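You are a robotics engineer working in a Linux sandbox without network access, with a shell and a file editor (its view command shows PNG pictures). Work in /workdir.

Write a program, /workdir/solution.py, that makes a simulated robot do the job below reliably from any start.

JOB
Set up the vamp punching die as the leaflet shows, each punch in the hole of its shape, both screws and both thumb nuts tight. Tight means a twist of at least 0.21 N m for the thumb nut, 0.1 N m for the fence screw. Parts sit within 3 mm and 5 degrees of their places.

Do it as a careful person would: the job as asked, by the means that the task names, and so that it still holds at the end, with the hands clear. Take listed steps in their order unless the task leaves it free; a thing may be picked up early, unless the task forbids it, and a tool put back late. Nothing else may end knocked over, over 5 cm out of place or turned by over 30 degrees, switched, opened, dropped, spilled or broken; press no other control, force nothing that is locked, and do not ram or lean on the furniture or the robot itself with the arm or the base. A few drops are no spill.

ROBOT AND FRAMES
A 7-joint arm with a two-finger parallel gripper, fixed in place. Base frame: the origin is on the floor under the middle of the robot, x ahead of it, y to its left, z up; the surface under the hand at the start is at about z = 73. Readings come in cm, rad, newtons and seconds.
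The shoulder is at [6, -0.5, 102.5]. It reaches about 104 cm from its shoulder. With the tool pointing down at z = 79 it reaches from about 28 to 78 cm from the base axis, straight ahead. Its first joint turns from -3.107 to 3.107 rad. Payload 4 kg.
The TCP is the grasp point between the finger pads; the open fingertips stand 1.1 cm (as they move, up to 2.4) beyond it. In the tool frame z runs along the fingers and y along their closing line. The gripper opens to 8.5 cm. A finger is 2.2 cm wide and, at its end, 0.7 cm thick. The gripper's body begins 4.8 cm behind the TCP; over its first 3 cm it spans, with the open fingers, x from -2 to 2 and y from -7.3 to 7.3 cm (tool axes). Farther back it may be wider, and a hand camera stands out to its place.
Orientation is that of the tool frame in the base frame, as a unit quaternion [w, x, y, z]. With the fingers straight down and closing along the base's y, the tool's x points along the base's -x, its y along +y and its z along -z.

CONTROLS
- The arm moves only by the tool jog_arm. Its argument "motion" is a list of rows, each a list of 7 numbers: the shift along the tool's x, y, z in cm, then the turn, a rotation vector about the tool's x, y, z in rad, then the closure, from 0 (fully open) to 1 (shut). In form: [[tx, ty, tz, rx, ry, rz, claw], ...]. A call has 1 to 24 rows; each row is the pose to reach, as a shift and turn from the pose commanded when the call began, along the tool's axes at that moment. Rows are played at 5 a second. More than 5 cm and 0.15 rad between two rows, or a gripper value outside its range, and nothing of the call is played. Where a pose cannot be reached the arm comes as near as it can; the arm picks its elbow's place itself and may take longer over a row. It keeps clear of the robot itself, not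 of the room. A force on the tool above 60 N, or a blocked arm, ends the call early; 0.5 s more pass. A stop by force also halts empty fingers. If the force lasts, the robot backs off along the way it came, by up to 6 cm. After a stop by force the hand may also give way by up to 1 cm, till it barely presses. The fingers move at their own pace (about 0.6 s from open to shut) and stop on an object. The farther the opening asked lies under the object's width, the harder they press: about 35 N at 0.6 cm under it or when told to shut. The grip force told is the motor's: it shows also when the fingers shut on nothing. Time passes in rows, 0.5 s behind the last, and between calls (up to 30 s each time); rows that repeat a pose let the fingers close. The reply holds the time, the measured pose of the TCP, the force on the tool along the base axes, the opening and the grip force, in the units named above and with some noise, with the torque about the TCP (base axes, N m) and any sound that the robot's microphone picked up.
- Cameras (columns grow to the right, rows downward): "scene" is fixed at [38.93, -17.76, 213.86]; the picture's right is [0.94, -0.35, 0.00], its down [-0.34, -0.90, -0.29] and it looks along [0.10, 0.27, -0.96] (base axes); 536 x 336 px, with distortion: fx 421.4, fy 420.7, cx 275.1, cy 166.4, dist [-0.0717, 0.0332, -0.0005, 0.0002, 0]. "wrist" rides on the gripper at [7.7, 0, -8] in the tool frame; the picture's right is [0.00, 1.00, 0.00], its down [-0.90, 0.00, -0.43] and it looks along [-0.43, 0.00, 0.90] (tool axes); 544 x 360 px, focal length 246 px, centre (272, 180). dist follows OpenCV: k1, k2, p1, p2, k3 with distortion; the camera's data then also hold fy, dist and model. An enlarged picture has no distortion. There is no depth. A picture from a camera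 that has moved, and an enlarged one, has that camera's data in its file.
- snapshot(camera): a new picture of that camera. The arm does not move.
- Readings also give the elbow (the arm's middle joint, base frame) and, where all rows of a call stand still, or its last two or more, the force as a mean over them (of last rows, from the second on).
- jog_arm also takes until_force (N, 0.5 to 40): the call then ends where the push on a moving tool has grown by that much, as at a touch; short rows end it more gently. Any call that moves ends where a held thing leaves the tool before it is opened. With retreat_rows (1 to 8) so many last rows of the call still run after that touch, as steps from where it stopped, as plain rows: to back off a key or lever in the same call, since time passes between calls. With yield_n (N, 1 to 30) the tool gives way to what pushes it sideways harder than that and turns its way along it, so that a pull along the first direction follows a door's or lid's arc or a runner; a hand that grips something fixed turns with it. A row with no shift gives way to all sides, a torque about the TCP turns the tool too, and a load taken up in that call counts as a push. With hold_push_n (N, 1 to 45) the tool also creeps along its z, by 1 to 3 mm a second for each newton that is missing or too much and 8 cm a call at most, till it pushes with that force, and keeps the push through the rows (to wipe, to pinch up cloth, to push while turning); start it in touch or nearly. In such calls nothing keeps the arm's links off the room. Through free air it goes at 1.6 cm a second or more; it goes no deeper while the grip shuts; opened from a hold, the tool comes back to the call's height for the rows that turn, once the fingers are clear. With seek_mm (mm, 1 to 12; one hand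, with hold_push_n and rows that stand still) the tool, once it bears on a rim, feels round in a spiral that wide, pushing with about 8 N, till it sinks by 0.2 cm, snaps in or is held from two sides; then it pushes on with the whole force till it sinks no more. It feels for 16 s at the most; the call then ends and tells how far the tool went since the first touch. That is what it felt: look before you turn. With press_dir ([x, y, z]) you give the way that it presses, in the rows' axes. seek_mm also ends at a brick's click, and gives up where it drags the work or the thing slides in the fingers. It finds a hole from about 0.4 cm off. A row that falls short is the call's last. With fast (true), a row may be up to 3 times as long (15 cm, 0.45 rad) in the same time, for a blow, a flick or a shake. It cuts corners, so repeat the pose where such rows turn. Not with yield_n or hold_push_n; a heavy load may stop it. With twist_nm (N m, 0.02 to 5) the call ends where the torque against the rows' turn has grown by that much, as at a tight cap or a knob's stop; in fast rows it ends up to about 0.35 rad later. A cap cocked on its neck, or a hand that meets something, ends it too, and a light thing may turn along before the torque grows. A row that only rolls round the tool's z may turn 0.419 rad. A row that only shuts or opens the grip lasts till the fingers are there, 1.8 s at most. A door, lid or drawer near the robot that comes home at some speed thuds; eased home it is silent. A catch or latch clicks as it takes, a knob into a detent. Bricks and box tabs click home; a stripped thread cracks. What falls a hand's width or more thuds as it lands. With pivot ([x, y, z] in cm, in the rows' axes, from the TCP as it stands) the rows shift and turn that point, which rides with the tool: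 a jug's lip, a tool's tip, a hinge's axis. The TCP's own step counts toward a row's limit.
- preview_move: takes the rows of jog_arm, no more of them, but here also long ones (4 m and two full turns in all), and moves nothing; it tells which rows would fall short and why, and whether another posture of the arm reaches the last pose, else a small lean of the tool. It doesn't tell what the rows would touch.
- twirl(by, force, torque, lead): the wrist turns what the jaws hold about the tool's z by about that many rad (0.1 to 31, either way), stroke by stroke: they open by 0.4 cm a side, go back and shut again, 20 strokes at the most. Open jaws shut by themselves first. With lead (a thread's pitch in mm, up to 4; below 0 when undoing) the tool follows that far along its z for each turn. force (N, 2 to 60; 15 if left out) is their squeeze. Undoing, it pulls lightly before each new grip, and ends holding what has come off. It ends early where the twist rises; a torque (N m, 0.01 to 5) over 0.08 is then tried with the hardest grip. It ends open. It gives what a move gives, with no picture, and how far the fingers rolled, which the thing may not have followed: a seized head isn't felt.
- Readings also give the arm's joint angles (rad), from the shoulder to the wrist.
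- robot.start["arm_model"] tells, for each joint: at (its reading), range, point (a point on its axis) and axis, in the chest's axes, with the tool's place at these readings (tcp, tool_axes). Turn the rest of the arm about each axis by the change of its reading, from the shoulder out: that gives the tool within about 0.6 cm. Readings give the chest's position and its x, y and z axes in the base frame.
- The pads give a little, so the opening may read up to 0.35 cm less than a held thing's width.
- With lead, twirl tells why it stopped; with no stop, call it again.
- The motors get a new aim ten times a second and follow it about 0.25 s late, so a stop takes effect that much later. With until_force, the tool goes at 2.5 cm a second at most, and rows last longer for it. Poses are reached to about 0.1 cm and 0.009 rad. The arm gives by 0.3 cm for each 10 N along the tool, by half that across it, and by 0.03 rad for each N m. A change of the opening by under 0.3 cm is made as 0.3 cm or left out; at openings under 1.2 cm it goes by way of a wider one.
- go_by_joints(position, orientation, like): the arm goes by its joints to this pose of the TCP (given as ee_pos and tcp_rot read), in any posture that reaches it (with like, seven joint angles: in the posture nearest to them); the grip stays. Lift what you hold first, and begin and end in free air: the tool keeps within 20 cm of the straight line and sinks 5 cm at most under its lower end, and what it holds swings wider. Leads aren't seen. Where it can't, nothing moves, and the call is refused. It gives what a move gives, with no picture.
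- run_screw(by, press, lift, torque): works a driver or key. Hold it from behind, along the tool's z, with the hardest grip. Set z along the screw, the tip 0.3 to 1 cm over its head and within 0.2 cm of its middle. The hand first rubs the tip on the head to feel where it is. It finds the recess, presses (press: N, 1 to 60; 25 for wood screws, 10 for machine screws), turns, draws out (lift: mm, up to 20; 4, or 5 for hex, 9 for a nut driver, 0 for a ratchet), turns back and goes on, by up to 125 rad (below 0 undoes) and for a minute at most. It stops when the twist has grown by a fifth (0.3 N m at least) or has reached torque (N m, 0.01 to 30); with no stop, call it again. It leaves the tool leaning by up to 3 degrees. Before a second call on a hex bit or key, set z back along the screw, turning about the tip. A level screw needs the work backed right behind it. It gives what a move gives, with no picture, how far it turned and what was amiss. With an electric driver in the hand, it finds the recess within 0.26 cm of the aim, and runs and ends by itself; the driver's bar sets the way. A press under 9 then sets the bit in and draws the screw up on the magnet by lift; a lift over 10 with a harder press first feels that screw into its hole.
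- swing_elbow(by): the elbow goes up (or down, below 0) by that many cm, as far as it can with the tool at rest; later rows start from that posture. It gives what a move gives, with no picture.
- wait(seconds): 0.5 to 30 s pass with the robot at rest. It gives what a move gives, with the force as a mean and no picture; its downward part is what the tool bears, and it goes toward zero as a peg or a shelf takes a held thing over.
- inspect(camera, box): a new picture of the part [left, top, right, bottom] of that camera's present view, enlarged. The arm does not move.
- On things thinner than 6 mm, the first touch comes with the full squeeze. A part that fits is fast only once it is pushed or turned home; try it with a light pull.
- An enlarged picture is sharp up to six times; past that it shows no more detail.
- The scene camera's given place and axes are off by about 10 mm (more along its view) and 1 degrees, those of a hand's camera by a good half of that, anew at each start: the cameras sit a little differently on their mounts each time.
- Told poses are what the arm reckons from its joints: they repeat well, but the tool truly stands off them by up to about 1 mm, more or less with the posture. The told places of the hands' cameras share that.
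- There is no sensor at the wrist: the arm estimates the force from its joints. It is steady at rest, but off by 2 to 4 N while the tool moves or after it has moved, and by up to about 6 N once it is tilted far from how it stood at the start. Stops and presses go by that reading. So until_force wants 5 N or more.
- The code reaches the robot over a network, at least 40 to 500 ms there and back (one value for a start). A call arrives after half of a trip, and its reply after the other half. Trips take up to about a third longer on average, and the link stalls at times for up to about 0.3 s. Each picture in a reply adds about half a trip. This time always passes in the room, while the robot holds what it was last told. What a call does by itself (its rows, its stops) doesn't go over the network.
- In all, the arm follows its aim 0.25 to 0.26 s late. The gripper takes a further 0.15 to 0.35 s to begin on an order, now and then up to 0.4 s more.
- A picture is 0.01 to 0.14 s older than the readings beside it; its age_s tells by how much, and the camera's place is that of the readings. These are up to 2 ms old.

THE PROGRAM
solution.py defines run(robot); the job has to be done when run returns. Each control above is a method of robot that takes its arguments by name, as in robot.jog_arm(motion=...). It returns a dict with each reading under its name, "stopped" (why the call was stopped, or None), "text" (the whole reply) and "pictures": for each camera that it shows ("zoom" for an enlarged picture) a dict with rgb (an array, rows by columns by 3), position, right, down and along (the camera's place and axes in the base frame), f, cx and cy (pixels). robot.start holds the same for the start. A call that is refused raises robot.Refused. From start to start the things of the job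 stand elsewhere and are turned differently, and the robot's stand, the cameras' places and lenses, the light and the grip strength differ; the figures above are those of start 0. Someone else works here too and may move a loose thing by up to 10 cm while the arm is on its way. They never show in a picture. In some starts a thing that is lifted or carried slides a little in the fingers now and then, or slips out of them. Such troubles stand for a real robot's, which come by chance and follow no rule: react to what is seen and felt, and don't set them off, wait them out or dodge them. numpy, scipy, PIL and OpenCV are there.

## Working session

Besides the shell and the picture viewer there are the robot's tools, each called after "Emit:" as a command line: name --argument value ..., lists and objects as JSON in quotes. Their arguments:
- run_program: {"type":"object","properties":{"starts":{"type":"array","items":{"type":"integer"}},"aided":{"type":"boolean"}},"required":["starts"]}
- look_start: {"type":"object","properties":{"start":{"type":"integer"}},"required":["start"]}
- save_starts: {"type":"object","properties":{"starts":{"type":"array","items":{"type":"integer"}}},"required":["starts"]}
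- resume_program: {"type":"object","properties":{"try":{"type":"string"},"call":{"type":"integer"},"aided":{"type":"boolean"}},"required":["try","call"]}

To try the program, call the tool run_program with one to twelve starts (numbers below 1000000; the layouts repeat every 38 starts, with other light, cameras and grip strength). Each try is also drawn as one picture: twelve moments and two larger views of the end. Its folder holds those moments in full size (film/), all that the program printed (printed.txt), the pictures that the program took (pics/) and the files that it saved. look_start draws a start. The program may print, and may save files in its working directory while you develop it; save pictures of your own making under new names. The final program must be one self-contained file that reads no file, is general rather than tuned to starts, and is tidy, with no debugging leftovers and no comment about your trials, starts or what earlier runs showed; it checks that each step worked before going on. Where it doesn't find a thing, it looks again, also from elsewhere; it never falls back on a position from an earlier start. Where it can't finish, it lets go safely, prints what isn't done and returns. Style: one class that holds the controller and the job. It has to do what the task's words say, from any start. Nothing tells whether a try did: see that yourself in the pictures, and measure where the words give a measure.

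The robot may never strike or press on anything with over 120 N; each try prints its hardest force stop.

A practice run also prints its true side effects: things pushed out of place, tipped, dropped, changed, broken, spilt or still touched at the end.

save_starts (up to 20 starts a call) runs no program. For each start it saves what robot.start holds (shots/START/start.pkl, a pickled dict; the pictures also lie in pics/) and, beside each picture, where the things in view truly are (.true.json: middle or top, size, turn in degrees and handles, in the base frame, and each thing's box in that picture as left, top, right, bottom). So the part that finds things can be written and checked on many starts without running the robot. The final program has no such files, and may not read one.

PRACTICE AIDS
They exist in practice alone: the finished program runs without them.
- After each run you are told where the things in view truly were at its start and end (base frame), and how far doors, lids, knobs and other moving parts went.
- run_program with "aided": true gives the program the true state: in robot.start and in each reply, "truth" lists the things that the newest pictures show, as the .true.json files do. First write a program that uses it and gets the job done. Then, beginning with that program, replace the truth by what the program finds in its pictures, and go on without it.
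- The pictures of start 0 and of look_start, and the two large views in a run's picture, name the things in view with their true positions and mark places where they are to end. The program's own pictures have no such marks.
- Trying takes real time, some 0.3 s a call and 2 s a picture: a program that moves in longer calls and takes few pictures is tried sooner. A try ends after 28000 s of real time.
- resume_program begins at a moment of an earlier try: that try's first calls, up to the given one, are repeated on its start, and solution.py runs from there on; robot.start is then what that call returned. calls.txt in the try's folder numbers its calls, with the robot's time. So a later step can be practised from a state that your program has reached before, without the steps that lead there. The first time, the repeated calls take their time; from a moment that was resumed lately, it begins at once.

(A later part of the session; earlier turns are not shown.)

Emit:
run_program --starts '[2014,2017,2020,2023,2027,2029,2032,2035,2040,2043,2046,2049]'

```text
start 2014: the program ran to its end; ended at 2219 s after 796 calls; force stops 0; side effects: none; picture: runs/056_start2014/film.png
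truly, at the start (base frame, cm): nylon pad middle [42.2, 53.8, 74.4], turned 147.0 degrees; brass fence middle [56.4, 12.9, 74.4], turned 123.0 degrees; guide plate middle [38.2, 46.0, 74.4], turned -45.0 degrees; strike plate middle [31.8, 39.6, 75.1], turned -45.0 degrees; round punch middle [83.1, 16.5, 75.7], turned -89.0 degrees; round punch middle [79.1, 24.0, 75.7], turned -36.0 degrees; diamond punch middle [87.0, 1.0, 75.7], turned 150.0 degrees; diamond punch middle [51.2, 7.1, 75.7], turned -129.0 degrees; slot punch middle [41.5, 22.4, 74.5], turned -148.0 degrees; slot punch middle [87.6, 6.3, 74.5], turned -97.0 degrees; large punch middle [63.2, -0.6, 75.7], turned 4.0 degrees; rubber spring middle [70.3, 29.4, 75.1], turned 19.0 degrees; bronze bush middle [47.4, 2.4, 73.9], turned 140.0 degrees; rubber spring middle [68.3, 11.7, 75.1], turned 59.0 degrees; bronze bush middle [68.7, 0.7, 74.6], turned -69.0 degrees; thumb nut middle [67.8, 34.5, 74.7], turned 22.0 degrees
truly, at the end (base frame, cm): nylon pad middle [57.3, 29.7, 76.0], turned 135.0 degrees; brass fence middle [53.5, 26.1, 76.0], turned 136.0 degrees; guide plate middle [57.3, 29.7, 78.4], turned -45.0 degrees; strike plate middle [57.3, 29.7, 81.5], turned 135.0 degrees; thumb nut middle [51.4, 35.6, 81.9], turned -7.0 degrees; fence screw middle [56.8, 22.8, 75.8], turned 105.0 degrees; thumb nut middle [63.2, 23.7, 81.9], turned 15.0 degrees; fence screw middle [50.4, 29.2, 75.8], turned 167.0 degrees; die base middle [56.2, 28.6, 78.2], turned -45.0 degrees; die job board middle [53.4, 25.8, 74.0], turned -45.0 degrees; cross screwdriver middle [26.5, 32.9, 75.4], turned -45.0 degrees; die leaflet middle [79.4, 49.9, 86.3], turned -49.0 degrees; teal t-shirt middle [52.2,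 76.9, 76.2], its own corners (two of the hem, then the upper outer ends) [[47.0, 71.0, 73.1], [51.5, 76.7, 73.1], [62.7, 73.4, 73.1], [42.9, 78.4, 73.1]], the middle of its top edge [59.7, 81.2, 73.5], 20% lying open
The die is set up; both screws and both thumb nuts are tight.

start 2017: the program ran to its end; ended at 2629 s after 956 calls; force stops 0; side effects: none; picture: runs/056_start2017/film.png
truly, at the start (base frame, cm): nylon pad middle [39.6, 64.3, 74.4], turned -45.0 degrees; brass fence middle [42.1, 35.7, 74.4], turned -45.0 degrees; guide plate middle [31.1, 60.1, 74.4], turned -45.0 degrees; strike plate middle [24.8, 53.7, 75.1], turned -45.0 degrees; round punch middle [57.5, 20.4, 75.7], turned -135.0 degrees; round punch middle [48.9, 53.0, 75.7], turned 144.0 degrees; diamond punch middle [79.0, 18.6, 75.7], turned 119.0 degrees; diamond punch middle [56.4, 6.2, 75.7], turned -128.0 degrees; slot punch middle [60.6, 42.6, 74.5], turned 25.0 degrees; slot punch middle [67.3, 19.1, 74.5], turned 11.0 degrees; large punch middle [33.2, 24.1, 74.8], turned -175.0 degrees; rubber spring middle [70.2, 36.8, 75.1], turned 78.0 degrees; bronze bush middle [52.5, 10.1, 74.6], turned -117.0 degrees; rubber spring middle [57.4, 25.7, 75.1], turned -148.0 degrees; bronze bush middle [72.6, 6.4, 74.6], turned -124.0 degrees; thumb nut middle [64.5, 44.4, 74.7], turned -145.0 degrees
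truly, at the end (base frame, cm): nylon pad middle [50.2, 43.8, 76.0], turned 135.0 degrees; brass fence middle [46.6, 40.1, 76.0], turned -45.0 degrees; guide plate middle [50.2, 43.8, 78.4], turned -45.0 degrees; strike plate middle [50.2, 43.8, 81.5], turned 135.0 degrees; thumb nut middle [44.3, 49.7, 81.9], turned -171.0 degrees; fence screw middle [49.7, 36.9, 75.8], turned -31.0 degrees; thumb nut middle [56.1, 37.9, 81.9], turned 121.0 degrees; fence screw middle [43.3, 43.3, 75.8], turned -39.0 degrees; die base middle [49.1, 42.7, 78.2], turned -45.0 degrees; die job board middle [46.3, 39.9, 74.0], turned -45.0 degrees; cross screwdriver middle [19.5, 47.0, 75.4], turned -45.0 degrees; die leaflet middle [73.9, 58.2, 86.3], turned -43.0 degrees; teal t-shirt middle [45.2, 91.0, 76.2], its own corners (two of the hem, then the upper outer ends) [[39.9, 85.1, 73.1], [44.4, 90.8, 73.1], [55.6, 87.5, 73.1], [35.9, 92.6, 73.1]], the middle of its top edge [52.7, 95.4, 73.5], 20% lying open
The die is set up; both screws and both thumb nuts are tight.

start 2020: the program ran to its end; ended at 2413 s after 930 calls; force stops 0; side effects: none; picture: runs/056_start2020/film.png
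truly, at the start (base frame, cm): nylon pad middle [39.6, 50.2, 74.4], turned -45.0 degrees; brass fence middle [48.0, 16.0, 74.4], turned -45.0 degrees; guide plate middle [31.1, 46.0, 74.4], turned -45.0 degrees; strike plate middle [24.8, 39.6, 75.1], turned -45.0 degrees; round punch middle [56.3, -2.8, 75.7], turned -5.0 degrees; round punch middle [72.1, 23.9, 75.7], turned 43.0 degrees; diamond punch middle [68.2, -6.9, 75.7], turned 168.0 degrees; diamond punch middle [65.2, 7.2, 75.7], turned -139.0 degrees; slot punch middle [52.8, 41.8, 74.5], turned -146.0 degrees; slot punch middle [71.9, -3.5, 74.5], turned -48.0 degrees; large punch middle [39.0, 9.1, 75.7], turned 100.0 degrees; rubber spring middle [36.8, 23.5, 75.1], turned -58.0 degrees; bronze bush middle [43.3, 1.8, 74.6], turned -50.0 degrees; rubber spring middle [61.0, 19.9, 75.1], turned 172.0 degrees; bronze bush middle [77.4, -4.6, 74.6], turned -79.0 degrees; thumb nut middle [62.4, 28.6, 74.7], turned 149.0 degrees
truly, at the end (base frame, cm): nylon pad middle [50.3, 29.6, 76.0], turned 135.0 degrees; brass fence middle [46.5, 26.1, 76.0], turned -44.0 degrees; guide plate middle [50.3, 29.7, 78.4], turned -45.0 degrees; strike plate middle [50.2, 29.6, 81.5], turned 135.0 degrees; round punch middle [54.4, 27.3, 78.4], turned -8.0 degrees; thumb nut middle [44.3, 35.6, 81.9], turned 137.0 degrees; fence screw middle [43.3, 29.2, 75.8], turned 154.0 degrees; thumb nut middle [56.1, 23.7, 81.9], turned -75.0 degrees; fence screw middle [49.7, 22.8, 75.8], turned -3.0 degrees; die base middle [49.1, 28.6, 78.2], turned -45.0 degrees; die job board middle [46.3, 25.8, 74.0], turned -45.0 degrees; die leaflet middle [74.2, 42.1, 86.3], turned -44.0 degrees; cross screwdriver middle [19.5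, 32.9, 75.4], turned -45.0 degrees
The die is set up; both screws and both thumb nuts are tight.

start 2023: the program ran to its end; ended at 2594 s after 992 calls; force stops 0; side effects: none; picture: runs/056_start2023/film.png
truly, at the start (base frame, cm): nylon pad middle [36.1, 53.7, 74.4], turned -45.0 degrees; brass fence middle [50.3, 41.6, 74.4], turned 126.0 degrees; guide plate middle [27.6, 49.5, 74.4], turned -45.0 degrees; strike plate middle [21.2, 43.1, 75.1], turned -45.0 degrees; round punch middle [61.6, 15.8, 75.7], turned -103.0 degrees; round punch middle [42.0, 46.2, 75.7], turned 37.0 degrees; diamond punch middle [78.7, 7.5, 75.7], turned 44.0 degrees; diamond punch middle [79.8, 20.8, 74.8], turned 1.0 degrees; slot punch middle [56.9, 33.4, 74.5], turned 45.0 degrees; slot punch middle [68.5, 6.8, 74.5], turned 10.0 degrees; large punch middle [40.6, 7.3, 75.7], turned 147.0 degrees; rubber spring middle [54.4, 21.0, 75.1], turned -132.0 degrees; bronze bush middle [32.2, 10.5, 73.9], turned 140.0 degrees; rubber spring middle [61.7, 31.5, 75.1], turned -159.0 degrees; bronze bush middle [69.2, -3.1, 74.6], turned -61.0 degrees; thumb nut middle [46.9, 9.4, 74.7], turned -12.0 degrees
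truly, at the end (base frame, cm): nylon pad middle [46.7, 33.2, 76.0], turned 135.0 degrees; brass fence middle [43.0, 29.6, 76.0], turned -45.0 degrees; guide plate middle [46.7, 33.2, 78.4], turned -45.0 degrees; strike plate middle [46.7, 33.1, 81.5], turned 135.0 degrees; thumb nut middle [52.6, 27.2, 81.9], turned -39.0 degrees; fence screw middle [46.2, 26.3, 75.8], turned -23.0 degrees; thumb nut middle [40.7, 39.1, 81.9], turned -162.0 degrees; fence screw middle [39.8, 32.7, 75.8], turned 70.0 degrees; die base middle [45.6, 32.1, 78.2], turned -45.0 degrees; die job board middle [42.8, 29.3, 74.0], turned -45.0 degrees; die leaflet middle [69.9, 50.7, 86.3], turned -52.0 degrees; cross screwdriver middle [15.9, 36.4, 75.4], turned -45.0 degrees
The die is set up; both screws and both thumb nuts are tight.

start 2027: the program ran to its end; ended at 2288 s after 865 calls; force stops 0; side effects: none; picture: runs/056_start2027/film.png
truly, at the start (base frame, cm): nylon pad middle [58.5, 12.5, 74.4], turned -90.0 degrees; brass fence middle [56.7, -23.1, 74.4], turned 177.0 degrees; guide plate middle [49.5, 15.5, 74.4], turned -90.0 degrees; strike plate middle [38.7, 15.1, 75.1], turned 96.0 degrees; round punch middle [27.2, -32.0, 75.7], turned 152.0 degrees; round punch middle [63.2, -27.3, 75.7], turned 28.0 degrees; diamond punch middle [37.8, -47.5, 75.7], turned -66.0 degrees; diamond punch middle [31.9, -32.6, 75.7], turned -83.0 degrees; slot punch middle [35.6, -20.5, 74.5], turned 15.0 degrees; slot punch middle [56.2, -47.8, 74.5], turned 166.0 degrees; large punch middle [26.6, -22.0, 75.7], turned 2.0 degrees; rubber spring middle [57.9, -5.7, 75.1], turned 96.0 degrees; bronze bush middle [61.8, -44.5, 74.6], turned 134.0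 degrees; rubber spring middle [37.8, -7.0, 75.1], turned -113.0 degrees; bronze bush middle [31.8, -40.6, 74.6], turned -150.0 degrees; thumb nut middle [39.1, -30.3, 74.7], turned -96.0 degrees
truly, at the end (base frame, cm): brass fence middle [46.3, -9.5, 76.0], turned 91.0 degrees; guide plate middle [51.5, -9.5, 78.4], turned -90.0 degrees; strike plate middle [51.5, -9.5, 81.5], turned -90.0 degrees; round punch middle [52.8, -14.1, 78.4], turned 170.0 degrees; thumb nut middle [51.5, -17.9, 81.9], turned -109.0 degrees; fence screw middle [46.3, -5.0, 75.8], turned -102.0 degrees; thumb nut middle [51.5, -1.1, 81.9], turned 73.0 degrees; fence screw middle [46.3, -14.0, 75.8], turned -51.0 degrees; die base middle [50.0, -9.5, 78.2], turned -90.0 degrees; die job board middle [46.0, -9.5, 74.0], turned -90.0 degrees; die leaflet middle [79.0, -7.7, 86.3], turned -93.0 degrees; cross screwdriver middle [32.0, 14.5, 75.4], turned -90.0 degrees
The die is set up; both screws and both thumb nuts are tight.

start 2029: the program ran to its end; ended at 2436 s after 853 calls; force stops 0; side effects: none; picture: runs/056_start2029/film.png
truly, at the start (base frame, cm): nylon pad middle [58.5, 2.5, 74.4], turned -90.0 degrees; brass fence middle [40.0, -19.5, 74.4], turned -90.0 degrees; guide plate middle [49.5, 5.5, 74.4], turned -90.0 degrees; strike plate middle [39.2, 7.2, 75.1], turned -101.0 degrees; diamond punch middle [59.1, -41.1, 75.7], turned 11.0 degrees; slot punch middle [61.9, -11.3, 74.5], turned 69.0 degrees; slot punch middle [43.1, -48.1, 74.5], turned -5.0 degrees; large punch middle [33.5, -40.5, 75.7], turned 44.0 degrees; rubber spring middle [62.0, -15.0, 75.1], turned -7.0 degrees; rubber spring middle [58.3, -24.0, 75.1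], turned -142.0 degrees; bronze bush middle [59.0, -56.1, 74.6], turned 44.0 degrees; thumb nut middle [39.2, -35.0, 74.7], turned -139.0 degrees; thumb nut middle [30.3, -29.1, 74.7], turned 149.0 degrees; die base middle [50.0, -19.5, 78.2], turned -90.0 degrees; die job board middle [46.0, -19.5, 74.0], turned -90.0 degrees; cross screwdriver middle [32.0, 4.5, 75.4], turned -90.0 degrees
truly, at the end (base frame, cm): brass fence middle [46.3, -19.4, 76.0], turned -89.0 degrees; guide plate middle [51.4, -19.4, 78.4], turned -90.0 degrees; strike plate middle [51.5, -19.5, 81.5], turned 90.0 degrees; thumb nut middle [51.5, -11.1, 81.9], turned -151.0 degrees; fence screw middle [46.3, -15.0, 75.8], turned -51.0 degrees; thumb nut middle [51.5, -27.9, 81.9], turned 137.0 degrees; fence screw middle [46.3, -24.0, 75.8], turned -39.0 degrees; die base middle [50.0, -19.5, 78.2], turned -90.0 degrees; die job board middle [46.0, -19.5, 74.0], turned -90.0 degrees; cross screwdriver middle [32.0, 4.5, 75.4], turned -90.0 degrees; die leaflet middle [81.3, -16.0, 86.3], turned -91.0 degrees; teal t-shirt middle [81.3, 17.4, 76.2], its own corners (two of the hem, then the upper outer ends) [[73.4, 17.0, 73.1], [80.6, 17.8, 73.1], [86.2, 7.6, 73.1], [75.8, 25.1, 73.1]], the middle of its top edge [89.7, 15.2, 73.5], 20% lying open
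The die is set up; both screws and both thumb nuts are tight.

start 2032: the program ran to its end; ended at 2238 s after 895 calls; force stops 0; side effects: none; picture: runs/056_start2032/film.png
truly, at the start (base frame, cm): nylon pad middle [29.0, 60.8, 74.4], turned -45.0 degrees; brass fence middle [36.5, 28.3, 74.4], turned -37.0 degrees; guide plate middle [20.5, 56.6, 74.4], turned -45.0 degrees; strike plate middle [14.2, 50.2, 75.1], turned -45.0 degrees; round punch middle [42.6, 11.2, 75.7], turned -165.0 degrees; round punch middle [31.8, 50.1, 75.7], turned 41.0 degrees; diamond punch middle [65.8, 17.0, 75.7], turned 57.0 degrees; diamond punch middle [68.2, 25.9, 75.7], turned 108.0 degrees; slot punch middle [46.5, 42.4, 74.5], turned 55.0 degrees; slot punch middle [61.0, 6.0, 74.5], turned -29.0 degrees; large punch middle [36.3, 10.0, 75.7], turned -74.0 degrees; rubber spring middle [51.0, 40.2, 75.1], turned 27.0 degrees; bronze bush middle [73.4, 22.7, 74.6], turned -99.0 degrees; rubber spring middle [44.8, 22.9, 75.1], turned 70.0 degrees; bronze bush middle [51.5, 4.5, 74.6], turned -29.0 degrees; thumb nut middle [36.3, 17.7, 74.7], turned -159.0 degrees
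truly, at the end (base frame, cm): nylon pad middle [39.6, 40.3, 76.0], turned -45.0 degrees; brass fence middle [35.8, 36.7, 76.0], turned 136.0 degrees; guide plate middle [39.6, 40.4, 78.4], turned -45.0 degrees; strike plate middle [39.6, 40.4, 81.5], turned -45.0 degrees; thumb nut middle [33.7, 46.3, 81.9], turned -143.0 degrees; fence screw middle [32.7, 39.8, 75.8], turned -26.0 degrees; thumb nut middle [45.5, 34.4, 81.9], turned 180.0 degrees; fence screw middle [39.1, 33.5, 75.8], turned 70.0 degrees; die base middle [38.5, 39.3, 78.2], turned -45.0 degrees; die job board middle [35.7, 36.4, 74.0], turned -45.0 degrees; cross screwdriver middle [8.8, 43.5, 75.4], turned -45.0 degrees; die leaflet middle [59.5, 62.2, 86.3], turned -47.0 degrees; teal t-shirt middle [34.6, 87.5, 76.2], its own corners (two of the hem, then the upper outer ends) [[29.3, 81.6, 73.1], [33.8, 87.3, 73.1], [45.0, 84.0, 73.1], [25.3, 89.0, 73.1]], the middle of its top edge [42.1, 91.8, 73.5], 20% lying open
The die is set up; both screws and both thumb nuts are tight.

start 2035: the program ran to its end; ended at 645 s after 357 calls; force stops 0; side effects: none; picture: runs/056_start2035/film.png
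truly, at the start (base frame, cm): nylon pad middle [58.5, 7.5, 74.4], turned -90.0 degrees; brass fence middle [63.0, 1.6, 74.4], turned 90.0 degrees; guide plate middle [49.5, 10.5, 74.4], turned -90.0 degrees; strike plate middle [40.5, 10.5, 75.1], turned -90.0 degrees; round punch middle [50.7, -28.5, 75.7], turned 53.0 degrees; diamond punch middle [38.9, -51.7, 75.7], turned -74.0 degrees; diamond punch middle [66.5, -52.9, 74.8], turned 67.0 degrees; slot punch middle [34.6, -25.4, 74.5], turned -115.0 degrees; slot punch middle [60.0, -46.1, 74.5], turned -7.0 degrees; large punch middle [25.9, -19.1, 74.8], turned 100.0 degrees; rubber spring middle [61.9, -20.7, 75.1], turned -26.0 degrees; bronze bush middle [36.6, -38.8, 74.6], turned 67.0 degrees; rubber spring middle [36.1, -11.8, 75.1], turned 158.0 degrees; bronze bush middle [42.4, -54.9, 74.6], turned -146.0 degrees; thumb nut middle [59.4, -12.4, 74.7], turned 55.0 degrees; fence screw middle [47.8, -2.4, 74.3], turned 30.0 degrees
truly, at the end (base frame, cm): nylon pad middle [58.5, 7.6, 74.4], turned -90.0 degrees; brass fence middle [63.0, 1.6, 74.4], turned 90.0 degrees; guide plate middle [49.5, 10.5, 74.4], turned -90.0 degrees; strike plate middle [40.5, 10.5, 75.1], turned -90.0 degrees; diamond punch middle [38.9, -51.7, 75.7], turned -74.0 degrees; diamond punch middle [66.5, -52.9, 74.8], turned 67.0 degrees; slot punch middle [34.6, -25.4, 74.5], turned -115.0 degrees; slot punch middle [60.0, -46.1, 74.5], turned -7.0 degrees; large punch middle [25.9, -19.1, 74.8], turned 100.0 degrees; rubber spring middle [61.9, -20.7, 75.1], turned -26.0 degrees; bronze bush middle [36.6, -38.8, 74.6], turned 67.0 degrees; rubber spring middle [36.1, -11.8, 75.1], turned 158.0 degrees; bronze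 bush middle [42.4, -54.9, 74.6], turned -146.0 degrees; thumb nut middle [59.4, -12.4, 74.7], turned 55.0 degrees; fence screw middle [47.8, -2.4, 74.3], turned 30.0 degrees; thumb nut middle [27.1, -23.7, 74.7], turned 116.0 degrees
Stopped, as the fence cannot be gripped. Not done: fitting a fence, fitting a screw, fitting a screw, fitting a pad, fitting a spring, fitting a spring, fitting a guide plate, fitting a diamond punch, fitting a diamond punch, fitting a slot punch, fitting a slot punch, fitting a large punch, fitting a round punch, fitting a round punch, fitting a bush, fitting a bush, fitting a strike plate, fitting a thumb nut, fitting a thumb nut

start 2040: the program ran to its end; ended at 2694 s after 899 calls; force stops 0; side effects: none; picture: runs/056_start2040/film.png
truly, at the start (base frame, cm): nylon pad middle [58.5, -2.5, 74.4], turned -90.0 degrees; brass fence middle [37.1, -15.4, 74.4], turned -21.0 degrees; guide plate middle [49.5, 0.5, 74.4], turned -90.0 degrees; strike plate middle [40.5, 0.5, 75.1], turned -90.0 degrees; round punch middle [48.2, -52.4, 75.7], turned -28.0 degrees; round punch middle [44.3, -43.7, 75.7], turned 24.0 degrees; diamond punch middle [32.4, -53.4, 75.7], turned -91.0 degrees; diamond punch middle [62.3, -47.4, 75.7], turned 122.0 degrees; slot punch middle [56.9, -17.2, 74.5], turned 86.0 degrees; slot punch middle [60.4, -54.1, 74.5], turned -1.0 degrees; large punch middle [39.1, -47.3, 75.7], turned 140.0 degrees; rubber spring middle [59.1, -22.5, 75.1], turned -86.0 degrees; bronze bush middle [29.0, -51.1, 74.6], turned -91.0 degrees; rubber spring middle [36.4, -37.0, 75.1], turned -145.0 degrees; bronze bush middle [44.1, -54.4, 74.6], turned 43.0 degrees; thumb nut middle [62.0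, -38.8, 74.7], turned -154.0 degrees
truly, at the end (base frame, cm): nylon pad middle [51.5, -24.5, 76.0], turned -90.0 degrees; brass fence middle [46.3, -24.6, 76.0], turned -89.0 degrees; guide plate middle [51.5, -24.5, 78.4], turned -90.0 degrees; strike plate middle [51.5, -24.6, 81.5], turned 90.0 degrees; thumb nut middle [51.4, -16.1, 81.9], turned 174.0 degrees; fence screw middle [46.3, -20.0, 75.8], turned -125.0 degrees; thumb nut middle [51.5, -32.9, 81.9], turned -76.0 degrees; fence screw middle [46.3, -29.0, 75.8], turned -38.0 degrees; die base middle [50.0, -24.5, 78.2], turned -90.0 degrees; die job board middle [46.0, -24.5, 74.0], turned -90.0 degrees; die leaflet middle [80.1, -22.6, 86.3], turned -86.0 degrees; cross screwdriver middle [32.0, -0.5, 75.4], turned -90.0 degrees; teal t-shirt middle [81.3, 12.4, 76.2], its own corners (two of the hem, then the upper outer ends) [[73.4, 12.0, 73.1], [80.6, 12.8, 73.1], [86.2, 2.6, 73.1], [75.8, 20.1, 73.1]], the middle of its top edge [89.7, 10.2, 73.5], 20% lying open
The die is set up; both screws and both thumb nuts are tight.

start 2043: the program ran to its end; ended at 2861 s after 1080 calls; force stops 0; side effects: none; picture: runs/056_start2043/film.png
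truly, at the start (base frame, cm): nylon pad middle [39.6, 64.3, 74.4], turned -45.0 degrees; brass fence middle [42.1, 35.7, 74.4], turned -45.0 degrees; guide plate middle [31.1, 60.1, 74.4], turned -45.0 degrees; strike plate middle [24.7, 53.7, 75.1], turned -45.0 degrees; round punch middle [59.3, 19.1, 75.7], turned 144.0 degrees; round punch middle [58.9, 44.1, 75.7], turned 149.0 degrees; diamond punch middle [65.4, 8.7, 75.7], turned 153.0 degrees; diamond punch middle [52.3, 9.5, 75.7], turned 173.0 degrees; slot punch middle [57.3, 51.7, 74.5], turned 43.0 degrees; slot punch middle [76.1, 12.3, 74.5], turned 105.0 degrees; large punch middle [66.5, 28.2, 75.7], turned -45.0 degrees; rubber spring middle [60.7, 35.8, 75.1], turned -50.0 degrees; bronze bush middle [48.6, 12.9, 74.6], turned -74.0 degrees; rubber spring middle [61.4, 48.5, 75.1], turned 131.0 degrees; bronze bush middle [81.3, 18.5, 74.6], turned -11.0 degrees; thumb nut middle [47.9, 21.5, 74.7], turned -79.0 degrees
truly, at the end (base frame, cm): nylon pad middle [50.2, 43.9, 76.0], turned 135.0 degrees; brass fence middle [46.5, 40.2, 76.0], turned -44.0 degrees; guide plate middle [50.2, 43.8, 78.4], turned -45.0 degrees; strike plate middle [50.3, 43.8, 81.5], turned 135.0 degrees; thumb nut middle [44.3, 49.8, 81.9], turned -88.0 degrees; fence screw middle [49.7, 37.0, 75.8], turned 7.0 degrees; thumb nut middle [56.1, 37.9, 81.9], turned 119.0 degrees; fence screw middle [43.3, 43.3, 75.8], turned 99.0 degrees; die base middle [49.1, 42.8, 78.2], turned -45.0 degrees; die job board middle [46.3, 40.0, 74.0], turned -45.0 degrees; die leaflet middle [66.8, 64.3, 86.3], turned -44.0 degrees; cross screwdriver middle [19.5, 47.0, 75.4], turned -45.0 degrees; teal t-shirt middle [45.2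, 91.0, 76.2], its own corners (two of the hem, then the upper outer ends) [[39.9, 85.1, 73.1], [44.4, 90.8, 73.1], [55.6, 87.6, 73.1], [35.9, 92.6, 73.1]], the middle of its top edge [52.7, 95.4, 73.5], 20% lying open
The die is set up; both screws and both thumb nuts are tight.

start 2046: the program ran to its end; ended at 2370 s after 887 calls; force stops 0; side effects: none; picture: runs/056_start2046/film.png
truly, at the start (base frame, cm): nylon pad middle [48.4, 56.7, 74.4], turned -67.0 degrees; brass fence middle [56.5, 16.0, 74.4], turned 52.0 degrees; guide plate middle [41.7, 49.5, 74.4], turned -45.0 degrees; strike plate middle [35.4, 43.1, 75.1], turned -45.0 degrees; round punch middle [89.2, 20.4, 75.7], turned 168.0 degrees; round punch middle [66.1, 39.4, 75.7], turned 118.0 degrees; diamond punch middle [80.3, -0.2, 75.7], turned -91.0 degrees; diamond punch middle [60.1, 1.7, 75.7], turned -176.0 degrees; slot punch middle [67.4, 19.3, 74.5], turned 44.0 degrees; slot punch middle [70.1, -4.0, 74.5], turned 25.0 degrees; large punch middle [82.9, 25.2, 75.7], turned 67.0 degrees; rubber spring middle [71.8, 31.3, 75.1], turned 138.0 degrees; bronze bush middle [59.3, 6.8, 74.6], turned 174.0 degrees; rubber spring middle [69.4, 15.9, 75.1], turned 12.0 degrees; bronze bush middle [78.7, 11.2, 74.6], turned -89.0 degrees; thumb nut middle [52.7, 22.3, 74.7], turned -171.0 degrees
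truly, at the end (base frame, cm): nylon pad middle [60.8, 33.2, 76.0], turned 135.0 degrees; brass fence middle [57.0, 29.6, 76.0], turned -45.0 degrees; guide plate middle [60.8, 33.2, 78.4], turned -45.0 degrees; strike plate middle [60.7, 33.2, 81.5], turned 135.0 degrees; round punch middle [64.9, 30.9, 78.4], turned 128.0 degrees; thumb nut middle [54.9, 39.2, 81.9], turned 179.0 degrees; fence screw middle [53.9, 32.7, 75.8], turned 154.0 degrees; thumb nut middle [66.7, 27.3, 81.9], turned 161.0 degrees; fence screw middle [60.3, 26.4, 75.8], turned 88.0 degrees; die base middle [59.7, 32.2, 78.2], turned -45.0 degrees; die job board middle [56.9, 29.3, 74.0], turned -45.0 degrees; die leaflet middle [79.1, 55.7, 86.3], turned -49.0 degrees; cross screwdriver middle [30.1, 36.4, 75.4], turned -45.0 degrees
The die is set up; both screws and both thumb nuts are tight.

start 2049: the program ran to its end; ended at 2590 s after 876 calls; force stops 0; side effects: none; picture: runs/056_start2049/film.png
truly, at the start (base frame, cm): nylon pad middle [37.3, 67.8, 74.4], turned 112.0 degrees; brass fence middle [35.2, 39.6, 74.4], turned -30.0 degrees; guide plate middle [31.1, 60.1, 74.4], turned -45.0 degrees; strike plate middle [24.8, 53.7, 75.1], turned -45.0 degrees; round punch middle [52.8, 11.0, 75.7], turned -76.0 degrees; round punch middle [62.4, 27.6, 75.7], turned 118.0 degrees; diamond punch middle [75.5, 13.2, 75.7], turned 90.0 degrees; diamond punch middle [59.6, 18.9, 75.7], turned -118.0 degrees; slot punch middle [46.3, 57.5, 74.5], turned -94.0 degrees; slot punch middle [73.0, 8.5, 74.5], turned -176.0 degrees; large punch middle [37.5, 20.1, 74.8], turned -50.0 degrees; rubber spring middle [52.7, 54.4, 75.1], turned -87.0 degrees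; bronze bush middle [58.4, 15.7, 74.6], turned 137.0 degrees; rubber spring middle [59.7, 32.6, 75.1], turned -55.0 degrees; bronze bush middle [65.7, 5.3, 74.6], turned -170.0 degrees; thumb nut middle [50.9, 25.4, 74.7], turned -102.0 degrees
truly, at the end (base frame, cm): brass fence middle [46.4, 40.1, 76.0], turned -44.0 degrees; guide plate middle [50.2, 43.7, 78.4], turned -45.0 degrees; strike plate middle [50.2, 43.8, 81.5], turned 135.0 degrees; rubber spring middle [56.0, 37.8, 76.7], turned 100.0 degrees; thumb nut middle [44.2, 49.7, 81.9], turned -108.0 degrees; thumb nut middle [56.1, 37.8, 81.9], turned -109.0 degrees; fence screw middle [49.7, 36.9, 75.8], turned -70.0 degrees; die base middle [49.1, 42.7, 78.2], turned -45.0 degrees; die job board middle [46.3, 39.9, 74.0], turned -45.0 degrees; die leaflet middle [76.8, 58.3, 86.3], turned -50.0 degrees; cross screwdriver middle [19.4, 47.0, 75.4], turned -45.0 degrees
The die is set up; both screws and both thumb nuts are tight.
```

```bash
cd /workdir; awk '{print $4}' runs/056_start2035/calls.txt | sort | uniq -c; ls -d runs/*start21; cat runs/*start21/printed.txt | cut -c1-200 | tail -5
```

```text
      1 go_by_joints
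    166 inspect
    177 jog_arm
     13 swing_elbow
runs/026_start21
The die is set up; both screws and both thumb nuts are tight.
```

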